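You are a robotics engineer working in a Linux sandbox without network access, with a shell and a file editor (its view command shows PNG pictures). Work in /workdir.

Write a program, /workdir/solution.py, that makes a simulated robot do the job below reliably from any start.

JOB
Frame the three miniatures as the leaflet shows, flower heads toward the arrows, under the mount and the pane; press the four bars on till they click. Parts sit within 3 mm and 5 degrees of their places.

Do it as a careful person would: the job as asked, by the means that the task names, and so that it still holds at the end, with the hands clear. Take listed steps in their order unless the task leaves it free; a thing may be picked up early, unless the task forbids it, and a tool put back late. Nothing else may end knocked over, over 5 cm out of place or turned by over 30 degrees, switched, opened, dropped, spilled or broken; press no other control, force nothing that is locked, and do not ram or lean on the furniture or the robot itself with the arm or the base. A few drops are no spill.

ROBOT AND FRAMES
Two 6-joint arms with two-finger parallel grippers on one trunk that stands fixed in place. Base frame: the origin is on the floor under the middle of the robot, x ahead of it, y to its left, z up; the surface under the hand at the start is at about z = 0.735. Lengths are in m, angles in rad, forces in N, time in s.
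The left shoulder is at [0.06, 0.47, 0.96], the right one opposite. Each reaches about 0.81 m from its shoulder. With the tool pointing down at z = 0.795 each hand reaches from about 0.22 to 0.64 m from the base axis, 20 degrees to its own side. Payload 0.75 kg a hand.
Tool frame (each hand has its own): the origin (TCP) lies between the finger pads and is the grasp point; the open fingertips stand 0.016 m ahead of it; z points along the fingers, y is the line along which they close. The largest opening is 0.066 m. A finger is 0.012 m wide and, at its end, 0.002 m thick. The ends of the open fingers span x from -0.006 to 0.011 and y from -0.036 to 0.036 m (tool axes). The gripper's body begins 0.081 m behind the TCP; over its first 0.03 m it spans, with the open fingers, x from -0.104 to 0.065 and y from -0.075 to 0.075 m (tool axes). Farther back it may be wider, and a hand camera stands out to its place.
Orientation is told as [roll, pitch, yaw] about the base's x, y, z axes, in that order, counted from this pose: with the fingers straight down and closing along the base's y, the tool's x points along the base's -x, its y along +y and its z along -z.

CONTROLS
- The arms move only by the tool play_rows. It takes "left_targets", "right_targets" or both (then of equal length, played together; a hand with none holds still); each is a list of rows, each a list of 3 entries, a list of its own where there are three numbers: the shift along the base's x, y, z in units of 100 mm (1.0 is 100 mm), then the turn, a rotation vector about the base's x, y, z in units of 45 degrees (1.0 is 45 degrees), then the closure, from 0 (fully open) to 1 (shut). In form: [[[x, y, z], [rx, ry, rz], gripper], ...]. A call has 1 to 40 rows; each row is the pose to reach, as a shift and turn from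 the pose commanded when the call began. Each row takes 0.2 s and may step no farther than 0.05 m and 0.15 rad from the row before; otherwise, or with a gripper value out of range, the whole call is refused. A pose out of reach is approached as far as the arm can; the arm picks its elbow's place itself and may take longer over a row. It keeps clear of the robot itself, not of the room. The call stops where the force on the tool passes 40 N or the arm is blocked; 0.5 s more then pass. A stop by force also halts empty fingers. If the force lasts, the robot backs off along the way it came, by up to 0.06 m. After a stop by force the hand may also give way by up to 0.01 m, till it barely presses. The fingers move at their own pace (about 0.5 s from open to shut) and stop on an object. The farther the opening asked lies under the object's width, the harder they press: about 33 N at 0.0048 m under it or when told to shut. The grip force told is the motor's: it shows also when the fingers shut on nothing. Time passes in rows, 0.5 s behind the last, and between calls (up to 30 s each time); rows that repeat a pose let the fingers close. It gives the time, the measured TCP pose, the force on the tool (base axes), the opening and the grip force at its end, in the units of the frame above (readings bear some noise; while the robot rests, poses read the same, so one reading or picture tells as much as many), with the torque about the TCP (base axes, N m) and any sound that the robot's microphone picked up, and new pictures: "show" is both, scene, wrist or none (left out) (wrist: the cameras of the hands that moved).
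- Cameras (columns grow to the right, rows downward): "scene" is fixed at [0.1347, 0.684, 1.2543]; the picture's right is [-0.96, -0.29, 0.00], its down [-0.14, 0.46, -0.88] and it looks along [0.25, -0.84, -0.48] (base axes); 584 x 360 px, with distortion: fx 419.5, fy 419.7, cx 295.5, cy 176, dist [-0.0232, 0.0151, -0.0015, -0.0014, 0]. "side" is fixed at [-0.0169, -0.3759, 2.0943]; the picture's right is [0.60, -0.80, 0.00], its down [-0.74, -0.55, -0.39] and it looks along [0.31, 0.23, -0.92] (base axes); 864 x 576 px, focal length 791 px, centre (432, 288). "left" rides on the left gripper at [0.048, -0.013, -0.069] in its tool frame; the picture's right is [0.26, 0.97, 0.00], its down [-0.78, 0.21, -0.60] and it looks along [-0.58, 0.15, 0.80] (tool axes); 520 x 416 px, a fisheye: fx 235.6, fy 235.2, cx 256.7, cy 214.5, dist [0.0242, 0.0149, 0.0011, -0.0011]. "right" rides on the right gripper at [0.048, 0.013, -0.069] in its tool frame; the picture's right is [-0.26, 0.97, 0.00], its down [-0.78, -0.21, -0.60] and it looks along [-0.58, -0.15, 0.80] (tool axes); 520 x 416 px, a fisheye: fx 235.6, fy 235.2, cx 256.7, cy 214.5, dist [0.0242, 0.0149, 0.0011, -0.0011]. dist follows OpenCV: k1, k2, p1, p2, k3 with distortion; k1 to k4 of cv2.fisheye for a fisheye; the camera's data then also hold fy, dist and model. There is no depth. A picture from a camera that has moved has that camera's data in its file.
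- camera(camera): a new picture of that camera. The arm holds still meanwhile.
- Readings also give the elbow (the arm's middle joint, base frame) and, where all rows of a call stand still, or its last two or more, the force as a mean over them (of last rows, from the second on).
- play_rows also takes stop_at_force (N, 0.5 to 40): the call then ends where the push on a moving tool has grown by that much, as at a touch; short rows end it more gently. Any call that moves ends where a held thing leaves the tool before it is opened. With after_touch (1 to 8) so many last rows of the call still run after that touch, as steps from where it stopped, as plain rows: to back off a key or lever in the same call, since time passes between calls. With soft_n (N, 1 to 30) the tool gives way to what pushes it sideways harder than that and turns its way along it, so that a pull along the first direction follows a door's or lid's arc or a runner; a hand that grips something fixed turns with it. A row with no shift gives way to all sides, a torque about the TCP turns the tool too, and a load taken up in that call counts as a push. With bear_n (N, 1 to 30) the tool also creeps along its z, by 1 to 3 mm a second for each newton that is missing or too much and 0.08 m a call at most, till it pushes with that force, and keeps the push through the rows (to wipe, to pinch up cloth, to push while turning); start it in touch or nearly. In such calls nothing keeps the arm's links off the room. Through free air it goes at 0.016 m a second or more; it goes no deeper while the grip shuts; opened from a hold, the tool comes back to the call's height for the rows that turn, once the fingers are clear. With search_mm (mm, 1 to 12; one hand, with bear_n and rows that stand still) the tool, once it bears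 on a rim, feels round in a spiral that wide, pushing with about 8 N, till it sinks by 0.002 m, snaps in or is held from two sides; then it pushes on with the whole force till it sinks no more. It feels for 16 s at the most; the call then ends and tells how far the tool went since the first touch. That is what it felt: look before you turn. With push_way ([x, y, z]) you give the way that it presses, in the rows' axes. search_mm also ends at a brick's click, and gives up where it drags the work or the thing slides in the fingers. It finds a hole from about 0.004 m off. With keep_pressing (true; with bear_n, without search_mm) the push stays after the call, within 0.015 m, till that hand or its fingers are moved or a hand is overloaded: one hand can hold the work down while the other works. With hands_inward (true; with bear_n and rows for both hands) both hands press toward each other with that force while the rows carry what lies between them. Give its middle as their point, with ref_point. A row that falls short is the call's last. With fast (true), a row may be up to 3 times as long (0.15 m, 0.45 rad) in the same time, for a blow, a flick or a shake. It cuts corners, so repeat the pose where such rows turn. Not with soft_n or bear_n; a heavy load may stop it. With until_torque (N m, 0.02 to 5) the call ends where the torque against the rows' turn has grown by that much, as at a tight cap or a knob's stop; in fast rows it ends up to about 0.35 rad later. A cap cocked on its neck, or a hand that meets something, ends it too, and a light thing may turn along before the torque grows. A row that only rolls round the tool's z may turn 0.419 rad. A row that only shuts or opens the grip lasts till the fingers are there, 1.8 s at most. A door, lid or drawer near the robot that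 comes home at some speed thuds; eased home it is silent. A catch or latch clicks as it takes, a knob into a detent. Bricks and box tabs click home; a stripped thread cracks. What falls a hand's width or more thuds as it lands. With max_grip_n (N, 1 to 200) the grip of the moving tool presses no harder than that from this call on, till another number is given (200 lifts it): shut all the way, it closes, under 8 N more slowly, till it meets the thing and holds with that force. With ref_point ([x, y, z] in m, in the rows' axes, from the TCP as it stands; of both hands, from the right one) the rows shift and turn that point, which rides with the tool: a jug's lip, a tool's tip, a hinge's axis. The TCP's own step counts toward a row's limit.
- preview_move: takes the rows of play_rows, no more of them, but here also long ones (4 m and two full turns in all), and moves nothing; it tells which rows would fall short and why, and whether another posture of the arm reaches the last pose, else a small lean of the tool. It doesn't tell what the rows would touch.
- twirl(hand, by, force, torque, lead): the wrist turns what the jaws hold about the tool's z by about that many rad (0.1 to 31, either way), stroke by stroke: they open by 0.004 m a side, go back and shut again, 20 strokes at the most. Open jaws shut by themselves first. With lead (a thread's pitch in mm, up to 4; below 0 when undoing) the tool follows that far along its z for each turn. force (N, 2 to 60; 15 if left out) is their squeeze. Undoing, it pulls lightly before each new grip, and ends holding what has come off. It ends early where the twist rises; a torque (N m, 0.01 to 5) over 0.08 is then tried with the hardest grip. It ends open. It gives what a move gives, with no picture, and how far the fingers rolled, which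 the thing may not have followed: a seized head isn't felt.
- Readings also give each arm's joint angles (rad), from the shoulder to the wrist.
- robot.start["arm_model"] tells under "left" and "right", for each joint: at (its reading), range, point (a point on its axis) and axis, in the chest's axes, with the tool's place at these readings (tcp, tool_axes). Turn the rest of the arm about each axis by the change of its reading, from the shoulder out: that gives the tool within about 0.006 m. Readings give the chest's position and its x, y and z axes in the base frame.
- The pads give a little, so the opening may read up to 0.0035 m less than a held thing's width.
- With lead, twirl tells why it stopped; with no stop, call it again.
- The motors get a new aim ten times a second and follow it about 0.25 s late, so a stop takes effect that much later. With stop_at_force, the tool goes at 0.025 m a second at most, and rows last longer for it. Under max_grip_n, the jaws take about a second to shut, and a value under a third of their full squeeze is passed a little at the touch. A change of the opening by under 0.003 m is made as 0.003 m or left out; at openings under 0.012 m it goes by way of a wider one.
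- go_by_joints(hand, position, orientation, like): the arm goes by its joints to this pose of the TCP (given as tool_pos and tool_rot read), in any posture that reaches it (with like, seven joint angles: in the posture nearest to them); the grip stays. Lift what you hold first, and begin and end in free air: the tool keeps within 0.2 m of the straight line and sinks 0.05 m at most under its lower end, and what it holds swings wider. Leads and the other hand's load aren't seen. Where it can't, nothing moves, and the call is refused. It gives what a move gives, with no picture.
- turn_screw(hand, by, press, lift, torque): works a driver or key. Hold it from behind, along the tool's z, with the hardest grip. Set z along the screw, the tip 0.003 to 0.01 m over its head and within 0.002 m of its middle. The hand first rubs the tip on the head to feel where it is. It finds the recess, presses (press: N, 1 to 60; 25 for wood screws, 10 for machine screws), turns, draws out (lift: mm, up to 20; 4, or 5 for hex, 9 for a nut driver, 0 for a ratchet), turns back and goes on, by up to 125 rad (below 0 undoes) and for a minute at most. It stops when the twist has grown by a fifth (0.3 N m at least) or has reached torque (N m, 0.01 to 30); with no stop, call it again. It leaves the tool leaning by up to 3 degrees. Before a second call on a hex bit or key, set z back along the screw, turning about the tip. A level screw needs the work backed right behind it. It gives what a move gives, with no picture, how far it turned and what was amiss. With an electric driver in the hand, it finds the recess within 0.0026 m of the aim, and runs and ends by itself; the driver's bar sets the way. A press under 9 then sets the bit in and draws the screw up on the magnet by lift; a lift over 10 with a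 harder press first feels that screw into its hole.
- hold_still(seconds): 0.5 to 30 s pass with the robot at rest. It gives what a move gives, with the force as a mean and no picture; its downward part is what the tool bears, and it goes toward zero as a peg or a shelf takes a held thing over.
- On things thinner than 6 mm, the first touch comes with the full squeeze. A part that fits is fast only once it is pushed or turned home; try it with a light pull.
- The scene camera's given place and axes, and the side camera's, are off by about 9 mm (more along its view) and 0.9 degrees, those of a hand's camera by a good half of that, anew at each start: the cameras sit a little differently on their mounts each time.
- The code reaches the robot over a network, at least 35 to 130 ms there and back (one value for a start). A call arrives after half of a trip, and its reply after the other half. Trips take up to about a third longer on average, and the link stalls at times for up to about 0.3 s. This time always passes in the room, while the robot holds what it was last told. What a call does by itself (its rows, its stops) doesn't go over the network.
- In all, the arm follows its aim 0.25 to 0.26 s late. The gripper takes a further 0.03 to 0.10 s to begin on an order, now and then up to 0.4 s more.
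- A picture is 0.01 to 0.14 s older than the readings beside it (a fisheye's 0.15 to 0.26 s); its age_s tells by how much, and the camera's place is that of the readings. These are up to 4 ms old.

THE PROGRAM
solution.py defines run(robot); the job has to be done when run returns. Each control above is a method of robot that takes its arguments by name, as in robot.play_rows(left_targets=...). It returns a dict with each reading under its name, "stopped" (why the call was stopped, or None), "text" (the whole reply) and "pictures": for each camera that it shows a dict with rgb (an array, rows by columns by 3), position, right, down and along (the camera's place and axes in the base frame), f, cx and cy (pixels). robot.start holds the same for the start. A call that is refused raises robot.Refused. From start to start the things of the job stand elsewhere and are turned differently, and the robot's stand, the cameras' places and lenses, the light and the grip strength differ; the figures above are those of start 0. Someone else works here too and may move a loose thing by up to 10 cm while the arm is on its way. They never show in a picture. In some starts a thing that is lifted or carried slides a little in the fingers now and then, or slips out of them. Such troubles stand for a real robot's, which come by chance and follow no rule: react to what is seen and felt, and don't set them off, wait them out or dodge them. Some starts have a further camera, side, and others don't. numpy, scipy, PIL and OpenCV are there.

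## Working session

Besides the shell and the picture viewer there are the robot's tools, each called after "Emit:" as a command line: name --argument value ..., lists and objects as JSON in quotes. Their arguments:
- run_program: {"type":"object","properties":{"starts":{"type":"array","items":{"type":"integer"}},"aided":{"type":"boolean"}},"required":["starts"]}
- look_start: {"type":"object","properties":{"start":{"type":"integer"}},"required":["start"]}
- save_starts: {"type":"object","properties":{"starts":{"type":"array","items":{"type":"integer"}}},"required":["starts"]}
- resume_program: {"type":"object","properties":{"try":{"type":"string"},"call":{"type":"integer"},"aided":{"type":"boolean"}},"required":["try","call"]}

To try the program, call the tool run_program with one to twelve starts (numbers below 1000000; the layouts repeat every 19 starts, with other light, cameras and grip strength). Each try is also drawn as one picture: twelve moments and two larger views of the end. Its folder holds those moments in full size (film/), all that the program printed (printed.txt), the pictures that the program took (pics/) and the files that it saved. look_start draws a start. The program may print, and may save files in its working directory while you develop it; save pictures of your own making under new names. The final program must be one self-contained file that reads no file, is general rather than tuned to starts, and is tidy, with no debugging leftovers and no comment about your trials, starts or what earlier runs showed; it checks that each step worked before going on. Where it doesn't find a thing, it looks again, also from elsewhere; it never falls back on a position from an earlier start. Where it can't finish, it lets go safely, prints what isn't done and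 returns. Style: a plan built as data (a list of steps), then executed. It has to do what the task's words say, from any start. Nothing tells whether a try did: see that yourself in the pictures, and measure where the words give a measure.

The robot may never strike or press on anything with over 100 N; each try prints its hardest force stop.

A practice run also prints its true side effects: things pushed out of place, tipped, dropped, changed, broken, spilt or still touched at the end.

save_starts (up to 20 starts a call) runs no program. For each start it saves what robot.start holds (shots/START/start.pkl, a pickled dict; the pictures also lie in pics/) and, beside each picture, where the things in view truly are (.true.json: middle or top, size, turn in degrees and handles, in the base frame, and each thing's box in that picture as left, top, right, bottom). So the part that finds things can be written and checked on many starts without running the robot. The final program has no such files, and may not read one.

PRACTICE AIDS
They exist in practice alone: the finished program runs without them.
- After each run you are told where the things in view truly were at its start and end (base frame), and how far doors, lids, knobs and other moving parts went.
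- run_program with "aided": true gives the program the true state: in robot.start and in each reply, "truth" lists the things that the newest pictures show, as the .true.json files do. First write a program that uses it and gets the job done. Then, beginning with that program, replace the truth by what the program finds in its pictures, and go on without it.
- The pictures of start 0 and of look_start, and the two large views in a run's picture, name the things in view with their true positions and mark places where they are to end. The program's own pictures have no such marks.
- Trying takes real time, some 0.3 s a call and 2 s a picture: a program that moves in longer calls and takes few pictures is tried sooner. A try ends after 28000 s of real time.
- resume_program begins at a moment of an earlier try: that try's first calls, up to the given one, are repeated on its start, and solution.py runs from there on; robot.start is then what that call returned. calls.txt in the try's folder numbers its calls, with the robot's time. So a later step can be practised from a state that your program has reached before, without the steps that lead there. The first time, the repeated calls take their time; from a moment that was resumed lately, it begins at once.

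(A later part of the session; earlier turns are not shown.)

```bash
cd /workdir; cat src/f_things.py src/g_move.py src/h_plan.py
```

```text
# ---------------------------------------------------------------- the things of the job

LEANS = np.arange(-20, 36, 5) * DEG
HALF_TURN = flat(0, 0, 0, np.pi)


class Leaflet(Thing):
    def hues(self, view, at):
        """For each window of the drawing from above, how much it shows of each flower's hue."""
        inks = [view.ink(at @ pose(window), 5 * MM)[1].mean(0) for window in DRAWN_WINDOWS]
        return np.array(inks) @ np.array(list(FLOWER_HUES.values())).T

    def recognised(self, view, fit, sides):
        index, likeness = view.likenesses(self.shape, fit.pose, ())
        drawn = self.shape.outline @ DARK > 0
        found = (likeness[drawn[index]] > 0.7).sum() / drawn.sum()
        return fit.pose if fit.error < 0.36 and sides[2] > 0.5 and found > 0.7 else None


@dataclass(eq=False)
class Part(Thing):
    """A thing that goes into the frame.

    `seats` are its places there, `rim` is how deep it sinks into them, and `proud` how far it then still
    stands above them. It is `seated` once it was seen there, and `fast` once it is in for good: from then on
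    it counts as a piece of the frame, to which it adds the shape `inlaid`.
    """
    inlaid: Shape = None
    seats: tuple = ()
    rim: float = 0.0
    proud: float = 0.0
    seated: bool = False
    fast: bool = False
    stands = ()
    rolls = (0,)

    def holds(self):
        """Where the jaws may close on it: awkwardness, yaw, offset along the jaws, height of the fingertips."""
        raise NotImplementedError

    def confirmed(self, view, fit):
        return self.framed or max(view.ends(self.shape, fit.pose, X_AXIS)[1]) < 1

    def misfit(self, target):
        """How far its lower corners lie from a target's: the most sideways, the least and the most in height."""
        offsets = carry(inv(target) @ self.now(), self.shape.corners) - self.shape.corners
        return np.abs(offsets[:, :2]).max(), offsets[:, 2].min(), offsets[:, 2].max()

    def grips(self):
        """The tool's poses in the part's frame, and how awkward each is."""
        grips, costs = [], []
        for (cost, yaw, offset, tips), flip, lean in itertools.product(self.holds(), (0, np.pi), LEANS):
            axes = leaning_down(yaw + flip, lean)
            place = carry(flat(0, 0, 0, yaw), [offset, 0, tips + 5 * MM * abs(np.sin(lean))])
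            grips.append(pose(place - axes @ FINGERTIPS, axes))
            costs.append(cost + (lean / (20 * DEG if lean > 0 else 10 * DEG)) ** 2)
        return np.array(grips), np.array(costs)

    def rolled(self, grips, roll):
        """Grips turned about the part's length, with the lower fingertip about as high as before."""
        return pose(Z_AXIS * abs(np.sin(roll)) * (self.opening / 2 - 4 * MM), turn(X_AXIS * roll)) @ grips

    @property
    def width(self):
        return 2 * self.shape.size[1]

    @property
    def opening(self):
        return min(self.width + 12 * MM, FULL_OPENING)


class Miniature(Part):
    stands = MINIATURE_STANDS

    def holds(self):
        return [((offset / 8) ** 2, yaw, offset * MM, 1.2 * MM) for yaw in (0, np.pi / 2) for offset in (-6, -3, 0, 3, 6)]

    def recognised(self, view, fit, sides):
        points, ink = view.ink(fit.pose @ pose(self.shape.size * Z_AXIS), 18 * MM)
        heads = {colour: np.maximum(ink @ hue - 0.6 * norm(ink, axis=1), 0) for colour, hue in FLOWER_HUES.items()}
        colour = max(heads, key=lambda colour: heads[colour].sum())
        if sides.min() < 0.6 or not self.name.startswith(colour) or heads[colour].mean() < 0.006:
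            return None
        u, v, _ = heads[colour] @ points
        return fit.pose @ flat(0, 0, 0, np.round(np.arctan2(-u, v) / (90 * DEG)) * 90 * DEG)

    def confirmed(self, view, fit):
        if not view.shows(view.project(carry(fit.pose, 0.8 * self.shape.hull))).all():
            return True
        at = self.recognised(view, fit, np.ones(5))
        return at is not None and np.allclose(at, fit.pose)


class Sheet(Part):
    stands = SHEET_STANDS

    def holds(self):
        deep = [(abs(notch) / 40 + (offset / 8) ** 2, 0, (notch + offset) * MM, -3 * MM)
                for notch in (-60, 0, 60) for offset in (-6, -3, 0, 3, 6)]
        return deep + [(12 + abs(notch) / 3, 0, notch * MM, 0) for notch in (-60, 0, 60)]


class Bar(Part):
    rolls = np.arange(-15, 16, 5) * DEG

    def holds(self):
        farthest = 0.7 * self.shape.size[0] - 12 * MM
        return [((offset / (0.6 * self.shape.size[0])) ** 2, 0, offset, 3 * MM)
                for offset in np.linspace(-farthest, farthest, 7)]

    def recognised(self, view, fit, sides):
        flanked = sides[2:4].min() > 0.25 and sides[2:4].max() > 0.85 and sides[4] > 0.78
        return fit.pose if flanked and view.ends(self.shape, fit.pose, X_AXIS) == ([1, 1], [-1, -1]) else None

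    def confirmed(self, view, fit):
        short_of, past = view.ends(self.shape, fit.pose, X_AXIS)
        return self.framed or min(short_of) >= 0 >= max(past)


class Kit:
    """Everything that lies on the table."""

    def __init__(self):
        def lying(height):
            return flat(0, 0, TABLE + height * MM)

        def either_way(*seats):
            return tuple(seat @ flip for seat in seats for flip in (np.eye(4), HALF_TURN))

        self.table = Thing("table", table_shape(), lying(0))
        self.trunk = Thing("trunk", TRUNK, np.eye(4))
        self.frame = Thing("frame", frame_shape(), lying(0), turns=(-150, -30), whole=0.7, sure=0.85, enough=0.65)
        self.leaflet = Leaflet("leaflet", leaflet_shape(), lying(1) @ pose(axes=turn(X_AXIS * 75.5 * DEG)), (1, 1, 0.2),
                               (-105, -75), whole=0.6, sure=0.7)
        self.boards = [Thing(f"{which} board", board_shape(), lying(0), whole=0.7, sure=0.8) for which in ("one", "other")]
        self.miniatures = [Miniature(f"{colour} miniature", miniature_shape(), lying(7), (7, 3, 3), (-135, -45),
                                     whole=0.95, sure=0.85, inlaid=miniature_shape(), rim=5.6 * MM) for colour in FLOWER_HUES]
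        self.mount = Sheet("mount", mount_shape(), lying(9), (7, 3, 2), sure=0.75, inlaid=mount_shape(True),
                           seats=either_way(flat(0, 0, 19.8 * MM)), rim=5.2 * MM)
        self.pane = Sheet("pane", pane_shape(), lying(9), (7, 3, 2), sure=0.5, enough=0.5, least=1.0,
                          seats=either_way(flat(0, 0, 21.8 * MM)), rim=3.2 * MM, proud=3 * MM)
        long_seats = either_way(*(flat(0, v * MM, 25 * MM) for v in (37, -37)))
        short_seats = either_way(*(flat(u * MM, 0, 25 * MM, np.pi / 2) for u in (102, -102)))
        self.long_bars = [Bar(f"{which} long bar", bar_shape(112.4), lying(3), (4, 8, 2), enough=0.45, seats=long_seats,
                              inlaid=bar_shape(112.4, True), rim=6 * MM, proud=1.5 * MM) for which in ("first", "second")]
        self.short_bars = [Bar(f"{which} short bar", bar_shape(26), lying(3), (4, 8, 8), whole=0.9, enough=0.45,
                               seats=short_seats, inlaid=bar_shape(26, True), rim=6 * MM, proud=1.5 * MM)
                           for which in ("first", "second")]
        self.front = np.inf
        self.bars = self.long_bars + self.short_bars
        self.parts = [self.mount, *self.miniatures, *self.bars, self.pane]

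    def loose_parts(self):
        return [part for part in self.parts if not part.seated]
# ---------------------------------------------------------------- paths

CRUISE = TABLE + 0.07
LONGEST_REACH = 0.587


def distances(points, things, farthest=0.03):
    """How far each point lies from the nearest of the things, up to a limit."""
    least = np.full(points.shape[:-1], farthest)
    for thing in things:
        local = carry(inv(thing.now()), points)
        near = ((local > thing.shape.hull[0] - farthest) & (local < thing.shape.hull[-1] + farthest)).all(-1)
        least[near] = np.minimum(least[near], thing.shape.distance(local[near]))
    return least


def joint_path(hand, tools, angles):
    path = [angles]
    for tool in tools:
        path.append(hand.angles_for(tool, path[-1]))
    return path[1:]


def line(start, goal, step=0.02):
    way = gap(start, goal)
    count = max(2, int(max(norm(way[:3]) / step, norm(way[3:]) / 0.12)) + 1)
    return [moved(start, way * k / count) for k in range(1, count + 1)]


def arc(chain, start, goal, bulge, long_way):
    """Poses along an arc round the shoulder that bulges along x, with the hand spinning the short or the long way."""
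    ends = []
    for tool in (start, goal):
        wrist = chain.wrist(tool) - chain.shoulder
        ends.append(np.array([np.hypot(*wrist[:2]), np.arctan2(wrist[1], wrist[0]), wrist[2], heading(tool)]))
    leans = [turn(-Z_AXIS * heading(tool)) @ tool[:3, :3] for tool in (start, goal)]
    lean = turn_of(leans[1] @ leans[0].T)
    way = ends[1] - ends[0]
    way[3] = wrapped(way[3]) - long_way * np.copysign(2 * np.pi, wrapped(way[3]))
    length = norm(way[:3] * [1, 0.6, 1]) + 3 * abs(bulge)
    count = int(max(length / 0.04, np.hypot(way[3], norm(lean)) / 0.13)) + 2
    tools = []
    for share in np.arange(1, count + 1) / count:
        radius, bearing, height, yaw = ends[0] + share * way
        axes = turn(Z_AXIS * yaw) @ turn(lean * share) @ leans[0]
        ahead = radius * np.cos(bearing) + bulge * np.sin(np.pi * share) ** 0.6
        wrist = chain.shoulder + [ahead, radius * np.sin(bearing), height]
        tools.append(pose(wrist + chain.hand_length * axes[:, 2], axes))
    return np.array(tools)


def flight(hand, goal):
    """The joint path up, over and down to a pose that keeps clearest of the things. None if there is none."""
    start, bulk, obstacles = hand.now(), hand.bulk(), hand.scene.besides(hand.load())
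    over = [raised(tool, max(0, CRUISE - carry(tool, bulk)[:, 2].min())) for tool in (start, goal)]
    rise = line(start, over[0]) if over[0][2, 3] > start[2, 3] + 2 * MM else []
    fall = line(over[1], goal) if over[1][2, 3] > goal[2, 3] + 2 * MM else []
    options = []
    for bulge, long_way in itertools.product((0, -0.04, 0.04, -0.09, 0.09, -0.15), (False, True)):
        tools = arc(hand.chain, *over, bulge, long_way)
        room = distances(carry_all(tools, bulk), obstacles).min(1)
        reach = norm(hand.chain.wrist(tools) - hand.chain.shoulder, axis=1)
        if room.min() > min(0.004, room[0] - MM, room[-1] - MM) and reach.max() < LONGEST_REACH + 0.012:
            options.append((len(tools) + (np.maximum(0.025 - room, 0) ** 2).sum() / 0.005 ** 2, tools))
    for _, tools in sorted(options, key=lambda option: option[0]):
        path = joint_path(hand, [*rise, *tools, *fall], hand.arm.angles)
        if all(hand.chain.room(angles) > 0 for angles in path[len(rise):]):
            return path
    return None
# ---------------------------------------------------------------- choosing hands, grips and resting places

LEG_COST = 10.0
TOUCH_OPENING = 4 * MM


@dataclass
class Leg:
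    """One carry of a part: by which hand, in which grip, and to which pose on which thing."""
    hand: Hand
    grip: np.ndarray
    support: Thing
    place: np.ndarray

    def target(self):
        return self.support.now() @ self.place


def strain(hand, wrists):
    """A cost for how far the arm has to stretch; endless beyond its reach."""
    reach = norm(wrists - hand.chain.shoulder, axis=-1)
    return np.where(reach > LONGEST_REACH, np.inf, (np.maximum(reach - 0.52, 0) / 0.03) ** 2)


def hindrance(tools, opening, things):
    """A cost for how near the gripper comes to the things; endless where it would run into them."""
    fingers, body = (carry_all(tools, points) for points in gripper_points(opening))
    by_fingers, by_body = distances(fingers + 2 * MM * Z_AXIS, things).min(-1), distances(body, things).min(-1)
    cost = np.interp(by_fingers / MM, (-2, 0, 0.8, 2, 3), (120, 14, 4, 1, 0))
    cost += (np.maximum(20 * MM - by_body, 0) / (6 * MM)) ** 2
    return np.where((by_fingers < -2 * MM) | (by_body < 8 * MM), np.inf, cost)


def mistrust(hand, tools):
    """A cost for poses like those where this hand was in trouble."""
    cost = np.zeros(len(tools))
    for tool in hand.shunned:
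        near = norm(tools[:, :2, 3] - tool[:2, 3], axis=1) < 0.03
        cost += 6 * near * np.exp(-(norm(tools[:, :3, :3] - tool[:3, :3], axis=(1, 2)) / 0.25) ** 2)
    return cost


def free_places(scene, kit, part):
    """The level places on the table or on a board that have room for a part."""
    others, cell = scene.besides(part, kit.table, kit.trunk), 5 * MM
    grid = lattice(np.arange(0.1, 0.8, cell), np.arange(-0.7, 0.7, cell), [TABLE])[:, :, 0]
    level = np.where(distances(grid + 3 * MM * Z_AXIS, others) < 2 * MM, 6 * MM, 0)
    level[(distances(grid + 14 * MM * Z_AXIS, others) < 7 * MM) | (grid[..., 0] < kit.front)] = np.nan
    places = np.array([flat(x, y, TABLE, yaw) for x, y, yaw in itertools.product(
        np.arange(0.26, 0.6, 0.02), np.arange(-0.3, 0.31, 0.02), np.arange(8) * np.pi / 4)])
    footprint = lattice(*(np.linspace(-half, half, int(half / cell) + 2) for half in part.shape.size[:2] + 6 * MM), [0])
    cells = np.rint((carry_all(places, footprint.reshape(-1, 3)) - grid[0, 0]) / cell).astype(int)
    heights = level[cells[..., 0], cells[..., 1]]
    return [(kit.table, inv(kit.table.now()) @ raised(place, height[0]))
            for place, height in zip(places, heights) if np.ptp(height) == 0]


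def resting_places(scene, kit, part):
    """Where a part can be put down and taken anew: on the free stands and, but for a sheet, on level places."""
    others = [other for other in kit.parts if other in scene.besides(part)]
    stands = [(board, stand) for board in kit.boards if board in scene.things and len(board.shape.boxes) > 1
              for stand in part.stands if distances(carry(board.now() @ stand, part.shape.points), others).min() > 4 * MM]
    return stands if isinstance(part, Sheet) else stands + free_places(scene, kit, part)


def cheapest_chain(cost, awkward, final):
    """The cheapest chain of up to three legs from place 0 to a final place, given a cost for each place and hold.

    Gives its cost and its legs as (from, hold, to).
    """
    to_go, choices = np.where(final, 0, np.inf), []
    for _ in range(3):
        onward = cost + to_go[:, None]
        totals = cost + onward.min(0) + awkward + LEG_COST
        choices.append((totals.argmin(1), onward.argmin(0)))
        to_go = np.where(final, 0, totals.min(1))
    place, chain = 0, []
    for holds, ends in reversed(choices):
        if not final[place]:
            chain.append((place, holds[place], ends[holds[place]]))
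            place = chain[-1][2]
    return to_go[0], chain


def effort(hands, tools, opening, things):
    """For each hand, a cost for taking each of the tool's poses."""
    return hindrance(tools, opening, things) + [strain(hand, hand.chain.wrist(tools)) + mistrust(hand, tools) for hand in hands]


def route(scene, part, goals, rests=()):
    """The cost and the first leg of the easiest way to one of the goals, by way of resting places if need be."""
    places, hands, others = [(part, np.eye(4)), *goals, *rests], scene.hands, scene.besides(part)
    poses = np.array([support.now() @ place for support, place in places])
    final = np.isin(np.arange(len(places)), 1 + np.arange(len(goals)))
    grips, awkward = part.grips()
    held = part.holder in hands
    if held:
        grips, awkward = np.vstack([grips, [inv(part.pose)]]), np.r_[awkward, 3]
    cost = np.stack([strain(hand, carry_all(poses, hand.chain.wrist(grips))) for hand in hands], 1)
    if held:
        cost[0], rolls = np.inf, np.zeros(cost.shape[1:])
        cost[0, hands.index(part.holder), -1] = -3
    else:
        rolled = np.array([effort(hands, poses[0] @ part.rolled(grips, roll), part.opening, others) + (roll / (4 * DEG)) ** 2
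                           for roll in part.rolls])
        cost[0], rolls = rolled.min(0), np.take(part.rolls, rolled.argmin(0))
    weighed, tried = {0}, {(0, side, len(grips) - 1) for side in (0, 1) if held}

    def grip_at(place, side, grip):
        return part.rolled(grips[grip], rolls[side, grip] * (place == 0))

    while True:
        total, chain = cheapest_chain(cost.reshape(len(places), -1), np.tile(awkward, len(hands)), final)
        if np.isinf(total):
            return total, None
        stops = [(place, *divmod(hold, len(grips))) for start, hold, end in chain for place in (start, end)]
        unweighed = {stop[0] for stop in stops} - weighed
        if unweighed:
            for place in unweighed:
                cost[place] = effort(hands, poses[place] @ grips, part.opening, others)
            weighed |= unweighed
        elif tried.issuperset(stops):
            return total, Leg(hands[stops[0][1]], grip_at(*stops[0]), *places[stops[1][0]])
        else:
            for stop in set(stops) - tried:
                if not hands[stop[1]].can_take(poses[stop[0]] @ grip_at(*stop), part.opening):
                    cost[stop] = np.inf
            tried.update(stops)


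def touching(point, axes):
    """The tool's pose with the lowest edge of its shut fingertips at a point."""
    return pose(point - axes @ (FINGERTIPS + X_AXIS * np.clip(-40 * MM * axes[2, 0], -5 * MM, 5 * MM)), axes)


def best_touch(scene, points):
    """The hand, and the tool's axes, that suit best to push down on some points with the shut fingertips."""
    turns = np.array(list(itertools.product(np.arange(12) * 30 * DEG, LEANS[LEANS >= 0])))
    axes = np.array([leaning_down(*angles) for angles in turns])
    tools = np.array([[touching(point, each) for each in axes] for point in points])
    cost = np.max([effort(scene.hands, raised(each, 5 * MM), TOUCH_OPENING, scene.things) for each in tools], 0)
    cost += (turns[:, 1] / (12 * DEG)) ** 2
    for side, hand in enumerate(scene.hands):
        cost[side] += 0.3 * norm(axes - hand.now()[:3, :3], axis=(1, 2)) + 3 * norm(points[0] - hand.now()[:3, 3])
    for side, k in zip(*np.unravel_index(np.argsort(cost, None), cost.shape)):
        if cost[side, k] < np.inf and all(scene.hands[side].can_take(tool, TOUCH_OPENING) for tool in tools[:, k]):
            return scene.hands[side], axes[k]
    return None, None
```

```bash
cd /workdir; cat src/a_geom.py | sed -n 1,107p; cat w/dbg.py; cat w/sec.sh w/lk.py
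```

```text
import copy
import itertools
from contextlib import suppress
from dataclasses import dataclass
from functools import partial
from typing import Callable

import cv2
import numpy as np
from scipy.linalg import block_diag
from scipy.ndimage import gaussian_filter1d
from scipy.spatial import ConvexHull
from scipy.spatial.transform import Rotation

MM = 1e-3
DEG = np.pi / 180
X_AXIS, Y_AXIS, Z_AXIS = np.eye(3)
inv = np.linalg.inv
norm = np.linalg.norm


# ---------------------------------------------------------------- rigid motions

def turn(vector):
    return cv2.Rodrigues(np.asarray(vector, float))[0]


def turn_of(matrix):
    return Rotation.from_matrix(matrix[:3, :3]).as_rotvec()


def pose(place=(0, 0, 0), axes=None):
    matrix = np.eye(4)
    matrix[:3, 3] = place
    if axes is not None:
        matrix[:3, :3] = axes
    return matrix


def flat(x, y, z, yaw=0.0):
    return pose((x, y, z), turn(Z_AXIS * yaw))


def yaw_of(matrix):
    return np.arctan2(matrix[1, 0], matrix[0, 0])


def wrapped(angle):
    return (angle + np.pi) % (2 * np.pi) - np.pi


def motion(six):
    """The pose made of a shift and a rotation vector."""
    return pose(six[:3], turn(six[3:]))


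def six_of(matrix):
    return np.r_[matrix[:3, 3], turn_of(matrix)]


def carry(matrix, points):
    return np.asarray(points) @ matrix[:3, :3].T + matrix[:3, 3]


def carry_all(matrices, points):
    """The points as they lie at each of some poses."""
    return points @ matrices[..., :3, :3].swapaxes(-1, -2) + matrices[..., None, :3, 3]


def lattice(*ranges):
    return np.stack(np.meshgrid(*ranges, indexing="ij"), -1)


def unit(vectors):
    vectors = np.asarray(vectors, float)
    return vectors / np.maximum(norm(vectors, axis=-1, keepdims=True), 1e-12)


def squared_up(axes):
    left, _, right = np.linalg.svd(axes)
    return left @ right


def adjoint(matrix):
    axes = matrix[:3, :3]
    return np.block([[axes, np.cross(matrix[:3, 3], axes.T).T], [np.zeros((3, 3)), axes]])


def spread(shift_mm, turn_deg, about=None):
    """Covariance of a small motion, given along the axes of the pose `about`."""
    sigma = np.r_[np.ones(3) * shift_mm * MM, np.ones(3) * turn_deg * DEG]
    change = np.eye(6) if about is None else adjoint(about)
    return change @ np.diag(sigma ** 2) @ change.T


def raised(matrix, height):
    return pose(Z_AXIS * height) @ matrix


def gap(start, end):
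    """The shift and the rotation vector, both in base axes, from one pose to another."""
    return np.r_[end[:3, 3] - start[:3, 3], turn_of(end[:3, :3] @ start[:3, :3].T)]


def moved(start, step):
    return pose(start[:3, 3] + step[:3], turn(step[3:]) @ start[:3, :3])

import pickle,time,re,traceback
np.set_printoptions(suppress=True,precision=1,linewidth=220)
import builtins
_log=open('log.txt','w')
def print(*a,**k):
    k.pop('file',None); builtins.print(*a,file=_log,flush=True,**k)
    if len(a)==1 and isinstance(a[0],str) and re.match('[a-zA-Z]',a[0]): builtins.print(a[0][-900:])
def draw(v,items,s=2,gamma=.7):
    im=cv2.resize((255*(v.rgb[...,::-1].clip(0,255)/255)**gamma).astype(np.uint8),None,fx=s,fy=s,interpolation=cv2.INTER_CUBIC)
    for sh,at,hid in items:
        idx,px,n,c,w=v.edges(sh,at,hid)
        if not len(idx): continue
        o,st=v.steps(px,n,c,2,1.0); ok=((np.abs(o)<.7)&(st>0)).any(1)
        for p,k in zip(px,ok): cv2.circle(im,tuple(np.rint(((p+.5)*s-.5)*16).astype(int)),14,(0,255,0) if k else (0,0,255),-1,cv2.LINE_AA,4)
    return im
DBG=dict(n=0,fits=[],leg=None,part=None,phase='',t=0,calls=0,truth={},nudges=0)
nm=lambda t:''.join(w[:(1 if w in('first','second','one','other') else 5)] for w in t.name.split()[:2] if w!='miniature')
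_match=Scene.match
def match(self,hand,view,thing,extra=0,start=None):
    fit,acc=_match(self,hand,view,thing,extra,start); rec=[thing,fit,self.hiders(hand,thing),False,six_of(inv(self.sight(hand,thing)[0])@fit.pose),np.ndim(extra)>0]
    DBG['fits'].append(rec)
    def accept(): rec[3]=True; acc()
    return fit,accept
Scene.match=match
_look=Worker.look
def look(self,hand,*a):
    DBG['fits']=[]; view,fits=_look(self,hand,*a); DBG['n']+=1; n=DBG['n']
    recs=[r for r in DBG['fits'] if (fits[r[0]] is r[1] if r[0] in fits else not r[5])]
    s=' '.join('%s%s%s:%d/%.2f%s%s'%(nm(t),'' if ok else '=' if t in fits else '!','W'*wide,f.found,f.share,'x%.2f'%f.crosswise if f.crosswise<.8 and(t in a or t.holder is hand) else '','' if max(norm(e[:3])*1e3,norm(e[3:])/DEG)<1 else '(%.1fmm,%.1fd)'%(norm(e[:3])*1e3,norm(e[3:])/DEG)) for t,f,h,ok,e,wide in recs if t in a or t is DBG['part'] or t is self.kit.frame and f.found>6 or f.found>20 and (not ok or max(norm(e[:3])*1e3,norm(e[3:])/DEG)>2))
    print(' L%d t=%.0f c%d n%d %s'%(n,DBG['t'],DBG['calls'],DBG['nudges'],s),end=''); DBG['nudges']=0
    p,leg=DBG['part'],DBG['leg']
    if DBG['phase'] in('pick','lay','release'):
        if p.holder is hand: e=six_of(inv(leg.grip)@inv(p.pose)); print('\n     held',e[:3]*1e3,e[3:]/DEG,end='')
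        elif DBG['phase']=='pick': e=gap(p.now()@leg.grip,hand.now()); print('\n     tool',e[:3]*1e3,e[3:]/DEG,end='')
        if DBG['phase']!='pick': e=six_of(inv(leg.target())@p.now()); print('  part',e[:3]*1e3,e[3:]/DEG,'F',np.array(hand.arm.reply[hand.side+'_contact_force']),end='')
        print(' w %.1f'%(hand.arm.opening*1e3),end='')
    print()
    cv2.imwrite('L%03d.jpg'%n,draw(view,[(t.shape,f.pose,h) for t,f,h,ok,e,wide in recs]))
    pickle.dump(dict(lens=DBG['W'].hands[0].robot.start['pictures'][hand.side]|dict(rgb=None),seated={p.name:p.pose for p in self.kit.parts if p.fast},side=hand.side,camera=hand.camera(),tool=hand.now(),opening=hand.arm.opening,mount=hand.lens.mount,call=DBG['calls'],things={t.name:(t.now(),t.holder and getattr(t.holder,'name','hand')) for t in self.scene.things},rgb=cv2.imencode('.png',view.rgb.astype(np.uint8))[1]),open('L%03d.pkl'%n,'wb'))
    return view,fits
Worker.look=look
def wrap(name):
    f=getattr(Worker,name)
    def g(self,part,leg):
        DBG.update(part=part,leg=leg,phase=name)
        if name!='release': print('==',name,part.name,leg.hand.side,'grip',leg.grip[:3,3]*1e3,'lean %.0f roll %.0f'%(np.arcsin(leg.grip[2,0])/DEG,np.arcsin(leg.grip[2,1])/DEG),'on',leg.support.name,'from',part.now()[:3,3]*1e3,'to',leg.target()[:3,3]*1e3)
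        try: return f(self,part,leg)
        finally: DBG['phase']=''
    setattr(Worker,name,g)
for _n in('pick','lay','release'): wrap(_n)
_touch=Worker.touch
def touch(self,hand,axes,thing,point):
    print('== touch',thing.name,point*1e3,hand.side,'lean %.0f'%(np.arccos(-axes[2,2])/DEG)); DBG['phase']='touch'; z=_touch(self,hand,axes,thing,point)
    print('   tips',carry(inv(thing.now())@hand.now(),FINGERTIPS)*1e3,'z %.2f'%(z*1e3),'F',hand.arm.reply[hand.side+'_contact_force']); DBG.update(phase='push',p0=hand.now(),hand=hand); return z
Worker.touch=touch
_lift=Worker.lift_off
def lift_off(self,hand): DBG['phase']=''; print(); _lift(self,hand)
Worker.lift_off=lift_off
_nudge=Worker.nudge
def nudge(self,*a,**k): DBG['nudges']+=1; _nudge(self,*a,**k)
Worker.nudge=nudge
_disc=Scene.discover
def discover(self,hand,view,thing,*a,**k):
    ok=_disc(self,hand,view,thing,*a,**k)
    if ok: print('   found',thing.name,thing.now()[:3,3]*1e3,'%.0f'%(yaw_of(thing.now())/DEG),'tilt %.0f'%(np.arccos(thing.now()[2,2])/DEG))
    return ok
Scene.discover=discover
_hues=Leaflet.hues
def hues(self,view,at): h=_hues(self,view,at); print('   hues',(h*100).round(0).tolist()); return h
Leaflet.hues=hues
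class Spy:
    def __init__(s,r): s.r=r; s.start=r.start; s.Refused=r.Refused
    def __getattr__(s,n):
        def f(**k):
            rep=getattr(s.r,n)(**k); DBG['calls']+=1; DBG['t']=rep.get('t',DBG['t'])
            for l in rep['text'].split('\n'):
                if re.search('heard|stopped|short by',l): print('   >> c%d'%DBG['calls'],l[:200])
            for t in rep.get('truth',()) if n=='camera' else ():
                key=t['name']; c=np.array(t['centre']); old=DBG['truth'].setdefault(key,[])
                if all(norm(c-o)>.006 for o in old):
                    held=DBG['part'] is not None and isinstance(DBG['part'].holder,Hand) and DBG['part'].name.split()[-2:][0] in key and DBG['part'] in DBG['W'].scene.things
                    if len(old)>=1+('bar' in key and 'board' not in key) and not held: print('   TRUTH',key,c*1e3,t['yaw'],t['tilt'])
                    if not held: old.append(c)
            return rep
        return f
_take=Arm.take
def take(self,reply):
    _take(self,reply)
    if DBG['phase']=='push' and DBG['hand'].arm is self: print('  ',gap(DBG['p0'],DBG['hand'].now())[:3]*1e3,'%.0fN'%reply[self.side+'_contact_force'][2],end='')
Arm.take=take
_init=Worker.__init__
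def init(self,robot): _init(self,robot); DBG['W']=self
Worker.__init__=init
_run=run
def run(robot):
    t0=time.time()
    try: _run(Spy(robot))
    except Exception: print(traceback.format_exc())
    print('robot time %.0f real %.0f cpu %.0f looks %d'%(DBG['t'],time.time()-t0,time.process_time(),DBG['n']))
#!/bin/bash
# sec.sh run 'start regex' count [occurrence]: section of the log
awk -v a="$2" -v k=${4:-1} '$0~a{c++} c>=k' /workdir/runs/$1/log.txt | sed -z 's/\n     / /g' | sed 's/  */ /g; s/\[ /[/g; s/ \]/]/g; s/ t=[0-9]*//; s/ F \[[^]]* \([^] ]*\)\]/ Fz \1/; s/ held \[-*0\. -*0\. -*0\.\] \[-*0\. -*0\. -*0\.\]//' | cut -c1-${5:-220} | head -$3
from dev import *
_L={}
def lens_for(start,side):
    if (start,side) not in _L:
        st=pickle.load(open(f'/workdir/shots/{start}/start.pkl','rb'))
        _L[start,side]=Lens(st['pictures'][side],toolpose(st,side))
    return _L[start,side]
def look(run,n):
    d=pickle.load(open(f'/workdir/runs/{run}/L{n:03d}.pkl','rb'))
    if 'lens' in d:
        lens=Lens(dict(d['lens'],rgb=cv2.imdecode(d['rgb'],1)),np.eye(4))
    else: lens=lens_for(int(run.split('start')[1]),d['side'])
    if not np.allclose(lens.mount,d['mount']): lens.mount,lens.masks=d['mount'],{}
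    d['view']=View(lens,cv2.imdecode(d['rgb'],1),d['opening']); return d
def allthings(kit): return {t.name:t for t in [kit.table,kit.trunk,kit.frame,kit.leaflet,*kit.boards,*kit.parts]}
def hiders(d,T,name): return [(T[n].shape,inv(d['camera'])@p) for n,(p,h) in d['things'].items() if n!=name and not(T[n].shape.glassy or T[n].shape.plain)]
```

```bash
cd /workdir; grep -n -v -E '^(L[0-9]+|TRUTH|  )' runs/013_start41/log.txt | cut -c1-150 | head -120; wc -l runs/013_start41/log.txt
```

```text
1: L1 t=8 c3 n0 
3: L2 t=11 c5 n0 frame:167/0.91
5: L3 t=15 c7 n0 frame:50/0.98(6.8mm,0.8d)
7: L4 t=18 c9 n0 frame:173/0.96
10: L5 t=33 c11 n0 frame:314/0.99 fshort:65/0.94(4.5mm,3.6d)
14: L6 t=49 c13 n0 frame:306/0.97 sshort:33/0.82(5.5mm,0.3d)
18: L7 t=60 c15 n0 
19: L8 t=64 c17 n0 
20: L9 t=70 c19 n0 frame:149/0.94
21: L10 t=81 c22 n0 frame!:25/0.40(78.1mm,7.5d) mount:85/0.98(10.5mm,1.3d) oboard:71/1.00(3.6mm,0.8d)
25:== pick pink miniature right grip [ 5.3  0.  15.7] lean 30 roll 0 on frame from [402.5  57.7 742.7] to [518.7 -72.7 749. ]
26: L11 t=94 c25 n0 frame:71/0.79(1.6mm,0.2d) pink:59/1.00(4.0mm,0.9d) yello:53/1.00(2.4mm,0.5d)
28: L12 t=96 c27 n0 frame:19/0.70 pink:77/1.00
30: L13 t=99 c31 n2 frame!:8/0.68 pink:88/1.00
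32: L14 t=108 c40 n8 frame!:7/0.82 pink:95/1.00
34: L15 t=112 c45 n4 pink:96/1.00
36: L16 t=114 c47 n0 pink:70/1.00
38: L17 t=116 c49 n0 pink=:70/1.00
40:== lay pink miniature right grip [ 5.5  0.2 15.4] lean 30 roll -0 on frame from [399.9  55.4 762.4] to [519.8 -73.6 749.1]
41: L18 t=120 c51 n0 pink=:70/1.00 frame:333/0.94
43: L19 t=122 c53 n0 pink:69/1.00(3.1mm,0.8d) frame:354/0.95
45:lay the pink miniature in: the pink miniature slid in the jaws
46:== lay pink miniature right grip [ 5.4  0.2 18.5] lean 29 roll -0 on frame from [518.7 -71.4 765. ] to [519.9 -73.5 749.2]
47: L20 t=124 c55 n0 pink=:71/1.00 frame:341/0.95
49: L21 t=127 c57 n0 pink=:71/1.00 frame:348/0.92
51: L22 t=132 c63 n5 pink=:71/1.00 frame:340/0.96
53: L23 t=134 c65 n1 pink=:71/1.00 frame:333/0.96
55: L24 t=135 c67 n1 pink=:71/1.00 frame:329/0.96
57: L25 t=137 c69 n1 pink=:71/1.00 frame:327/0.96
59: L26 t=139 c71 n1 pink=:71/1.00 frame:325/0.96
61: L27 t=148 c80 n8 pink=:71/1.00 frame:345/0.96
63: L28 t=149 c82 n1 pink:71/1.00 frame:327/0.96
65: L29 t=151 c84 n1 pink=:47/1.00 frame:338/0.96
68: L30 t=154 c87 n0 frame:361/0.93 pink:45/1.00(1.3mm,0.2d)  part [-0.1  0.5 -0.9] [-0.1 -0.1  0. ] F [ 7.3  4.9 -7.4] w 50.7
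69:== pick purple miniature left grip [-0.  -5.2 17.2] lean 5 roll 0 on one board from [389.9 218.  745.6] to [402.2  58.6 745.6]
70: L31 t=165 c90 n0 purpl:62/1.00
72: L32 t=167 c92 n0 purpl:89/1.00
74: L33 t=169 c94 n0 purpl:96/1.00
76: L34 t=170 c96 n1 purpl:101/1.00
78: L35 t=170 c97 n0 purpl:101/1.00
80: L36 t=172 c99 n0 purpl:76/1.00
82: L37 t=174 c101 n0 purpl=:76/0.99
84:== lay purple miniature left grip [-0.  -5.7 16.4] lean 5 roll -0 on one board from [390.7 219.6 771.1] to [403.6  58.6 745.7]
85: L38 t=178 c103 n0 purpl:77/0.99 oboard:31/1.00
87: L39 t=180 c105 n0 purpl=:77/0.99 oboard:33/1.00
89: L40 t=181 c107 n1 purpl:78/1.00
91: L41 t=182 c109 n1 purpl=:78/1.00 oboard:34/1.00
94: L42 t=186 c112 n0 purpl:81/1.00  part [ 0.4 -0.5 -0. ] [-0.6  0.4  0. ] F [-1.8  1.7 -6.1] w 50.0
95:== pick purple miniature right grip [ 7.2  0.  16.2] lean 25 roll 0 on frame from [402.5  58.7 745.6] to [ 520.7 -133.3  749.3]
96: L43 t=202 c115 n0 frame:91/0.93(1.1mm,0.2d) purpl:60/1.00
98: L44 t=204 c117 n0 frame:37/1.00 purpl:78/1.00
100: L45 t=205 c119 n0 frame:16/1.00 purpl:88/1.00
102: L46 t=206 c121 n1 frame!:9/1.00 purpl:95/1.00
104: L47 t=206 c122 n0 frame!:9/1.00 purpl:96/1.00
106: L48 t=208 c124 n0 purpl=:72/1.00 frame!:9/1.00
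108: L49 t=210 c126 n0 purpl=:70/0.97 frame:34/1.00
110:== lay purple miniature right grip [ 6.7  0.1 16. ] lean 25 roll -0 on frame from [401.6  57.1 765.9] to [ 520.6 -133.5  749.3]
112:lay the purple miniature in: the purple miniature slipped out of the right hand
113: L50 t=226 c131 n0 frame:142/0.97(1.5mm,0.3d)
115:== pick purple miniature right grip [ 7.2  0.  16.2] lean 25 roll 0 on frame from [405.8  55.1 744.6] to [ 520.6 -133.7  749.3]
116: L51 t=240 c134 n0 frame:116/0.92 purpl:61/1.00
118: L52 t=241 c136 n0 frame:51/1.00 purpl:76/1.00
120: L53 t=246 c141 n3 frame:23/1.00 purpl:88/1.00
122: L54 t=248 c144 n2 frame:12/1.00 purpl:96/1.00
124: L55 t=248 c145 n0 frame:12/1.00 purpl:96/1.00
126: L56 t=250 c147 n0 purpl=:70/1.00 frame:11/1.00
128: L57 t=252 c149 n0 purpl=:70/1.00 frame:49/1.00
130:== lay purple miniature right grip [ 6.4  0.1 15.8] lean 25 roll -0 on frame from [403.8  52.4 762.9] to [ 520.6 -133.7  749.3]
131: L58 t=264 c152 n0 purpl=:71/1.00 frame:366/0.93
133: L59 t=266 c154 n0 purpl=:71/1.00 frame:368/0.94
135: L60 t=269 c157 n2 purpl=:70/1.00 frame:367/0.98
137: L61 t=270 c159 n1 purpl=:70/1.00 frame:351/0.95
139: L62 t=272 c161 n1 purpl=:70/1.00 frame:365/0.95
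141: L63 t=274 c163 n1 purpl=:38/1.00 frame:361/0.93
144: L64 t=277 c166 n0 frame:387/0.94 purpl:46/1.00(1.0mm,0.6d)  part [ 0.7  0.5 -0.4] [0.5 0.1 0. ] F [12.1  6.3 -5.2] w 50.0
145:== pick yellow miniature left grip [-9.   0.  16.6] lean 20 roll 0 on table from [397.  138.2 745.6] to [380. -40. 735.]
146: L65 t=286 c169 n0 yello:60/1.00
148: L66 t=287 c171 n0 yello:85/1.00
150: L67 t=290 c174 n1 yello:98/1.00
152: L68 t=298 c183 n8 yello:103/1.00
154: L69 t=300 c185 n1 yello:103/1.00
156: L70 t=302 c187 n0 yello=:79/1.00
158: L71 t=303 c189 n0 yello=:74/0.94
160:== lay yellow miniature left grip [-9.  -0.  17.5] lean 20 roll -0 on table from [395.6 139.6 769.7] to [380. -40. 735.]
161: L72 t=307 c191 n0 yello:75/0.94(2.6mm,0.4d) frame:99/1.00
163: L73 t=308 c193 n0 yello=:77/0.96 frame:37/1.00
165: L74 t=310 c195 n1 yello=:80/1.00 frame:19/1.00
167: L75 t=311 c197 n1 yello=:80/1.00 frame:18/1.00
170: L76 t=315 c200 n0 frame:85/0.99 yello:77/1.00  part [ 0.  -0.2 -0.6] [-0.1 -0.3 -0. ] F [-2.1  2.9 -5.9] w 50.7
171:== pick yellow miniature right grip [ 5.2  0.  17.2] lean 5 roll 0 on frame from [379.8 -40.  734.4] to [ 520.6 -193.7  749.2]
172: L77 t=325 c203 n0 frame:112/0.96 yello:61/1.00
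174: L78 t=327 c205 n0 frame:61/0.97 yello:75/1.00
176: L79 t=335 c213 n6 frame:21/1.00 yello:89/1.00
178: L80 t=344 c222 n8 frame:18/1.00 yello:91/1.00
180: L81 t=352 c231 n8 frame:18/1.00 yello:91/1.00
182: L82 t=354 c233 n0 yello:70/1.00 frame:21/1.00
184: L83 t=356 c235 n0 yello=:66/0.94 frame:77/0.97
186:== lay yellow miniature right grip [ 3.1 -0.2 19.2] lean 5 roll 1 on frame from [382.1 -37.2 766.3] to [ 520.8 -193.7  749.2]
187: L84 t=359 c237 n0 yelloW:69/0.97(1.1mm,2.3d) frame:227/1.00
189: L85 t=361 c239 n0 yelloW:70/1.00(0.9mm,2.2d) frame:243/1.00
191: L86 t=365 c243 n3 yello=:70/1.00 frame:222/0.94
193: L87 t=366 c245 n1 yello=:70/1.00 frame:223/0.94
195: L88 t=368 c247 n1 yello=:70/1.00 frame:222/0.94
197: L89 t=370 c249 n1 yello=:70/1.00 frame:220/0.93
199: L90 t=372 c251 n1 yello=:70/1.00 frame:220/0.93
201: L91 t=377 c256 n4 yello=:70/1.00 frame:218/0.94
203: L92 t=378 c258 n1 yello=:70/1.00 frame:220/0.94
205: L93 t=380 c260 n1 yello=:70/1.00 frame:211/0.93
207: L94 t=382 c262 n1 yello=:70/1.00 frame:213/0.94
209: L95 t=383 c264 n1 yello=:40/1.00 frame:202/0.93
212: L96 t=386 c267 n0 frame:252/0.95 yello:49/1.00(1.1mm,0.3d)  part [-0.   0.2 -0.8] [ 0.3 -0.2  0.2] F [ 0.   0.4 -6.7] w 50.0
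213:== pick mount left grip [-5.2  0.  13. ] lean 5 roll 0 on one board from [481.8 144.3 749.5] to [400.2  98.5 745.5]
214: L97 t=396 c270 n0 mount:208/0.96
216: L98 t=398 c272 n0 mount:233/0.98
218: L99 t=403 c277 n3 mount:222/0.99
220: L100 t=406 c281 n3 mount:227/0.99
222: L101 t=406 c282 n0 mount:227/0.99
224: L102 t=408 c284 n0 mount:220/1.00
226: L103 t=410 c286 n0 mount=:214/0.97
228:== lay mount left grip [-5.5  0.  13.1] lean 5 roll 0 on one board from [484.  143.5 780.3] to [400.2  98.5 745.5]
439 runs/013_start41/log.txt
```

```bash
cd /workdir; w/sec.sh 013_start41 '== lay mount left' 125 1 175
```

```text
== lay mount left grip [-5.5 0. 13.1] lean 5 roll 0 on one board from [484. 143.5 780.3] to [400.2 98.5 745.5]
 L104 c288 n0 mount=:213/0.96 oboard:22/1.00 part [-2.7 1.7 40.3] [0.1 0.1 0.1] Fz 4. w 58.8
 L105 c290 n0 mount=:192/0.87 oboard:28/1.00 part [-0.4 -0.8 12.2] [-0.2 0.4 0.] Fz 3.2 w 58.8
 L106 c292 n1 mount=:214/0.97 part [1.3 0.2 2.6] [-0. 0. -0.] Fz 4.1 w 58.8
 L107 c294 n1 mount:211/0.95 oboard:60/1.00 held [-0.1 0. 0.1] [-0. 0.6 -0.] part [1.1 0.7 1.2] [0.6 -0. 0.1] Fz 3.5 w 58.8
 L108 c296 n1 mount=:211/0.95 oboard:60/1.00 held [-0.1 0. 0.1] [-0. 0.6 -0.] part [1. 0.6 1.1] [0.5 -0.2 0.] Fz 6.7 w 58.8
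 L109 c298 n1 mount=:214/0.97 oboard:60/1.00 held [-0.1 0. 0.1] [-0. 0.6 -0.] part [1.1 0.7 1.1] [0.5 -0.2 0.] Fz 7.9 w 58.8
 L110 c300 n1 mount=:213/0.96 oboard:60/1.00 held [-0.1 0. 0.1] [-0. 0.6 -0.] part [1.1 0.8 1.1] [0.5 -0.2 0.] Fz 9.7 w 58.8
 TRUTH green window mount [401. 96. 747.] -86.0 0
 L111 c303 n0 mount:231/0.97(1.2mm,0.4d) part [1.2 0.8 1.2] [-0.4 0. 0.] Fz -6.2 w 65.9
== pick mount right grip [67.2 0. 12.] lean 25 roll 0 on frame from [401.1 97.3 746.7] to [520.6 -133.5 755.3]
 L112 c306 n0 frame:132/0.81 mount:218/0.88 tool [-5.5 -1.7 67.5] [-0.5 0.6 0.5] w 65.9
 L113 c308 n0 frame:62/0.71 mount:190/0.94 tool [1.7 1.7 24.7] [-0.1 -0.1 0.] w 65.9
 L114 c314 n4 frame:47/0.85 mount:142/0.97 tool [0.1 0.8 8.8] [-0.2 0.3 0.3] w 65.9
 L115 c322 n7 frame:28/0.69 mount:134/0.99 tool [0.3 -0.1 -0.6] [0.2 0.3 -0.1] w 65.9
 L116 c323 n0 frame:28/0.69 mount:133/0.98 tool [0.3 -0. -0.6] [0.2 0.3 -0.1] w 65.9
 L117 c325 n0 mount:125/1.00 frame:19/0.65 held [0.1 -0. 0.1] [0.3 0.1 0.5] w 58.8
 L118 c327 n0 mount=:119/0.95 frame:51/0.74 held [0.1 -0. 0.1] [0.3 0.1 0.5] w 58.8
== lay mount right grip [67.1 -0. 12.] lean 25 roll -0 on frame from [400.4 98.4 776.4] to [520.7 -133.4 755.3]
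 L119 c329 n0 mount=:126/1.00 frame:170/0.99 part [1.2 -1.5 46.9] [0.4 0. -0.2] Fz 3.7 w 58.8
 L120 c331 n0 mount:125/1.00 frame:198/0.99 held [-0.2 0.1 -0.4] [0.4 0.1 0.1] part [-1.4 4.4 20.8] [1. -0.1 -0.2] Fz 3.6 w 58.8
 L121 c336 n4 mount=:125/0.99 frame:112/0.90 held [-0.2 0.1 -0.4] [0.4 0.1 0.1] part [-0.4 -0.2 8.2] [-0.1 0.2 0.2] Fz -0.3 w 58.8
 L122 c338 n1 mount=:86/1.00 frame:131/0.82x0.76 held [-0.2 0.1 -0.4] [0.4 0.1 0.1] part [0.8 0.9 2.6] [-0.1 0.1 -0.] Fz 4.1 w 58.8
 L123 c340 n1 mount=:83/0.99 frame:152/0.97 held [-0.2 0.1 -0.4] [0.4 0.1 0.1] part [0.8 1. -0.1] [-0.1 0.2 -0.1] Fz 5.2 w 58.8
 TRUTH green window mount [521. -136. 756.] -90.0 0
 L124 c343 n0 frame:180/1.00 mount:102/0.68x0.68(1.0mm,0.3d) part [0.4 0.9 -0.8] [0.1 0.3 -0.3] Fz -6.8 w 65.9
== pick pane left grip [-67.8 0. 12.8] lean 15 roll 0 on one board from [571.9 150.9 749.3] to [400.2 98.4 745.5]
 L125 c346 n0 pane:124/1.00 tool [1.4 0.7 69.7] [0.1 0.4 -0.6] w 65.9
 L126 c348 n0 pane:89/1.00 tool [-1.9 -0.5 23.4] [0.1 -0.1 0.3] w 65.9
 L127 c351 n1 pane:89/1.00 tool [-0.6 -0.4 7.9] [-0.4 -0.2 0.] w 65.9
 L128 c360 n8 pane:78/0.98 tool [2.1 -0.5 0.7] [-0.3 -0.7 0.3] w 65.9
 L129 c369 n8 pane:79/0.98 tool [2.6 -1.2 1.2] [-0.3 -0.8 0.4] w 65.9
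 L130 c371 n0 pane:78/1.00(1.4mm,0.9d) held [1. 0.4 -0.9] [1.3 -0.2 -0.6] w 58.8
 L131 c373 n0 pane=:84/1.00 held [1. 0.4 -0.9] [1.3 -0.2 -0.6] w 58.8
== lay pane left grip [-67.1 -0.4 13.9] lean 15 roll -1 on one board from [572.6 151.1 769.1] to [400.1 98.5 745.5]
 L132 c375 n0 pane=:108/1.00 oboard:59/1.00 part [3. 1.5 40.7] [0. -0.2 -0.2] Fz 2.8 w 58.8
 L133 c377 n0 pane=:62/0.95 oboard:51/1.00 part [0.9 -0.2 15.6] [0.2 -0.2 -0.2] Fz 4.7 w 58.8
 L134 c379 n1 pane=:109/1.00 part [-0.2 -0.7 3.3] [-0.1 -0. -0.1] Fz 3.3 w 58.8
 L135 c381 n1 pane:110/1.00 oboard:48/1.00 held [-0.5 -0. 0.2] [-0.1 0.2 -0.3] part [1.2 -0.2 0.8] [0.3 -0. -0.4] Fz 7.8 w 58.8
 TRUTH clear pane [401. 96. 747.] -86.0 0
 L136 c384 n0 pane:133/1.00 part [1.1 -0.1 0.4] [0.1 0.6 -0.4] Fz -6.2 w 65.9
== pick pane right grip [70.2 0. 12.] lean 25 roll 0 on frame from [400. 97.3 745.9] to [520.6 -133.5 757.3]
 L137 c387 n0 frame:68/0.71 pane:101/0.99 tool [-1.7 -2.8 65.5] [-0.8 0.8 0.1] w 65.9
 L138 c389 n0 frame:40/0.82 pane:113/1.00 tool [-0.5 -0.5 22.7] [0.1 0. -0.2] w 65.9
 L139 c391 n0 frame:26/0.72 pane:113/1.00 tool [-0.6 -0.5 9.4] [-0.1 0.1 -0.3] w 65.9
 L140 c396 n4 frame:24/0.84 pane:109/0.99 tool [0.2 0.4 -0.2] [0.2 -0.1 -0.1] w 65.9
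 L141 c397 n0 frame:24/0.84 pane:105/0.97 tool [0.2 0.4 -0.3] [0.2 -0.1 -0.1] w 65.9
 L142 c399 n0 pane:89/0.97 frame:16/0.78 held [0.5 0.1 0.6] [-0.1 0.3 0.1] w 58.8
 L143 c401 n0 paneW:86/0.97 frame:21/0.74 held [-0.2 -0. 0.5] [-0.1 -0. 0.2] w 58.8
== lay pane right grip [70.2 -0. 11.5] lean 25 roll 0 on frame from [395.5 94.9 762.] to [520.5 -133.4 757.3]
 L144 c403 n0 pane!:0/0.00x0.00 frame:168/0.99(1.0mm,0.2d) mount!:77/0.51 part [-1.9 0.8 41.8] [0.2 0.4 0.2] Fz 3.5 w 58.8
 L145 c405 n0 pane!:0/0.00x0.00 frame:175/0.99 part [0.1 -0.4 17.7] [0.2 0.3 0.1] Fz 3.4 w 58.8
 L146 c414 n8 pane!:0/0.00x0.00 frame:160/0.97 part [0.1 0.8 6.6] [0.1 0.1 0.] Fz -2.1 w 58.8
 L147 c423 n8 pane!:0/0.00x0.00 frame:149/0.91 part [0.4 -0.3 5.6] [-0.1 0.1 0.1] Fz -2.5 w 58.8
 L148 c425 n1 pane!:0/0.00x0.00 frame:161/0.99 part [-0.4 2.7 4.5] [0.4 0.4 -0.3] Fz 4.4 w 58.8
 L149 c427 n1 pane!:0/0.00x0.00 frame:153/0.96 part [-0.2 1.4 3.9] [0.1 0.3 -0.] Fz 4. w 58.8
 L150 c429 n1 pane!:0/0.00x0.00 frame:162/0.99 part [-1.1 1.8 4.5] [0.4 0.6 0.1] Fz -2.6 w 58.8
 L151 c431 n1 pane!:0/0.00x0.00 frame:157/0.97 part [-0.6 2.2 3.7] [0.2 0.3 -0.3] Fz -1.9 w 58.8
 TRUTH clear pane [521. -135. 760.] -90.0 3
 L152 c434 n0 frame:190/0.99 pane!:0/0.00x0.00 part [-0.9 2. 0.] [0. 0. -0.2] Fz -6.6 w 65.9
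== pick pane right grip [9. 0. 12.4] lean 20 roll 0 on frame from [522.4 -132.7 757.3] to [520.4 -133.6 757.3]
 L153 c436 n0 frame:248/0.98 pane!:0/0.00x0.00 tool [-0.5 0.2 73.9] [-0.1 0.4 0.4] w 65.9
 L154 c438 n0 frame:225/0.95 mount!:88/0.44 pane!:0/0.00x0.00 tool [1.1 1.1 26.8] [0.3 0.1 -0.3] w 65.9
 L155 c443 n3 frame:210/0.92 mount!:96/0.51 pane!:0/0.00 tool [0.2 0.1 9.1] [-0. -0.4 0.1] w 65.9
 L156 c452 n8 frame:186/0.87 mount!:88/0.53 pane!:0/0.00 tool [-2.1 -0.6 -1.2] [-0.5 -0.4 0.1] w 65.9
 L157 c455 n2 frame:178/0.86 pane!:0/0.00 tool [-0.3 0.4 -0.] [-0.6 -0.4 0.2] w 65.9
 L158 c457 n0 pane!:0/0.00x0.00 frame!:49/0.25 mount!:71/0.44 held [0.6 -0. 0.3] [-0.3 -0.6 -0.5] w 59.2
 TRUTH green window mount [521. -136. 787.] -90.0 1
 L159 c459 n0 pane:25/0.98 frame:144/0.65(1.5mm,0.2d) held [0.6 -0. 0.4] [-0.1 -0.5 -0.1] w 59.2
== lay pane right grip [8.4 -0. 12.3] lean 20 roll 0 on frame from [521.5 -132.7 788.1] to [520.5 -133.6 757.4]
 TRUTH green window mount [520. -137. 800.] -90.0 1
 L160 c461 n0 pane=:32/1.00 frame:166/0.70x0.58 part [0.1 -0.9 43.1] [0.4 0. -0.1] Fz 2.9 w 59.2
lay the pane in: the frame is not where it was
 TRUTH green window mount [440. -135. 949.] -1.0 41
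 L161 c463 n0 pane:52/0.88
 TRUTH green window mount [467. -170. 894.] 35.0 40
 L162 c465 n0 pane:85/0.89
 TRUTH green window mount [465. -100. 898.] -34.0 40
 L163 c467 n0 pane=:69/0.74
 TRUTH green window mount [298. -30. 954.] 0.0 19
 L164 c469 n0 pane:89/0.83
 TRUTH green window mount [434. -80. 944.] 0.0 39
 L165 c471 n0 pane=:51/0.85
 TRUTH green window mount [439. -280. 946.] -1.0 40
 L166 c473 n0 pane=W:82/0.95(1.7mm,0.5d)
 TRUTH green window mount [461. -471. 936.] 0.0 43
 L167 c475 n0 pane:140/0.94 slong!:76/0.36
 TRUTH green window mount [292. -424. 956.] 0.0 19
 L168 c477 n0 pane:95/0.88 flong!:25/0.16 slong!:36/0.24
 TRUTH green window mount [297. -219. 952.] 0.0 19
 L169 c479 n0 pane:92/0.82x0.75 flong!:21/0.42
 TRUTH green window mount [295. -33. 904.] 35.0 19
 L170 c481 n0 pane:108/0.86
 TRUTH green window mount [460. -116. 891.] 35.0 39
 L171 c483 n0 pane:83/0.91(1.1mm,0.5d) fshort!:23/0.36
 TRUTH green window mount [471. -319. 903.] 35.0 41
 L172 c485 n0 pane=:38/0.79
 TRUTH green window mount [490. -512. 895.] 35.0 43
 L173 c487 n0 pane:99/0.96 slong!:62/0.35
 TRUTH green window mount [298. -424. 914.] 35.0 20
 L174 c489 n0 pane:87/0.87
 TRUTH green window mount [296. -225. 910.] 35.0 19
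 L175 c491 n0 pane:105/0.85
 L176 c493 n0 pane:100/0.78
 TRUTH green window mount [471. -243. 895.] -35.0 39
 L177 c495 n0 pane:110/0.90 flong!:32/0.33
 TRUTH green window mount [490. -428. 895.] -35.0 43
 L178 c497 n0 pane=:140/0.95
 L179 c499 n0 pane=:136/0.91 flong!:24/0.34
 L180 c501 n0 pane=:129/0.85
find the frame: not found: frame
 TRUTH green window mount [441. -130. 938.] -1.0 40
 L181 c503 n0 pane:50/0.80(0.8mm,1.1d)
 TRUTH green window mount [462. -174. 891.] 34.0 40
 L182 c505 n0 pane:89/0.88x0.77
 >> c506 heard: thud
 TRUTH green window mount [513. -145. 761.] 10.0 0
 L183 c507 n0 paneW:61/0.69(4.4mm,1.6d)
 L184 c509 n0 pane:90/0.85
 L185 c511 n0 pane=:48/0.76
 >> c512 heard: thud
 >> c512 stopped in row 8 (right hand): the held thing left the tool; the commanded pose is now the measured one
find the frame: the pane slipped out of the right hand
 TRUTH clear pane [518. -278. 742.] 0.0 10
 L186 c515 n0 
```

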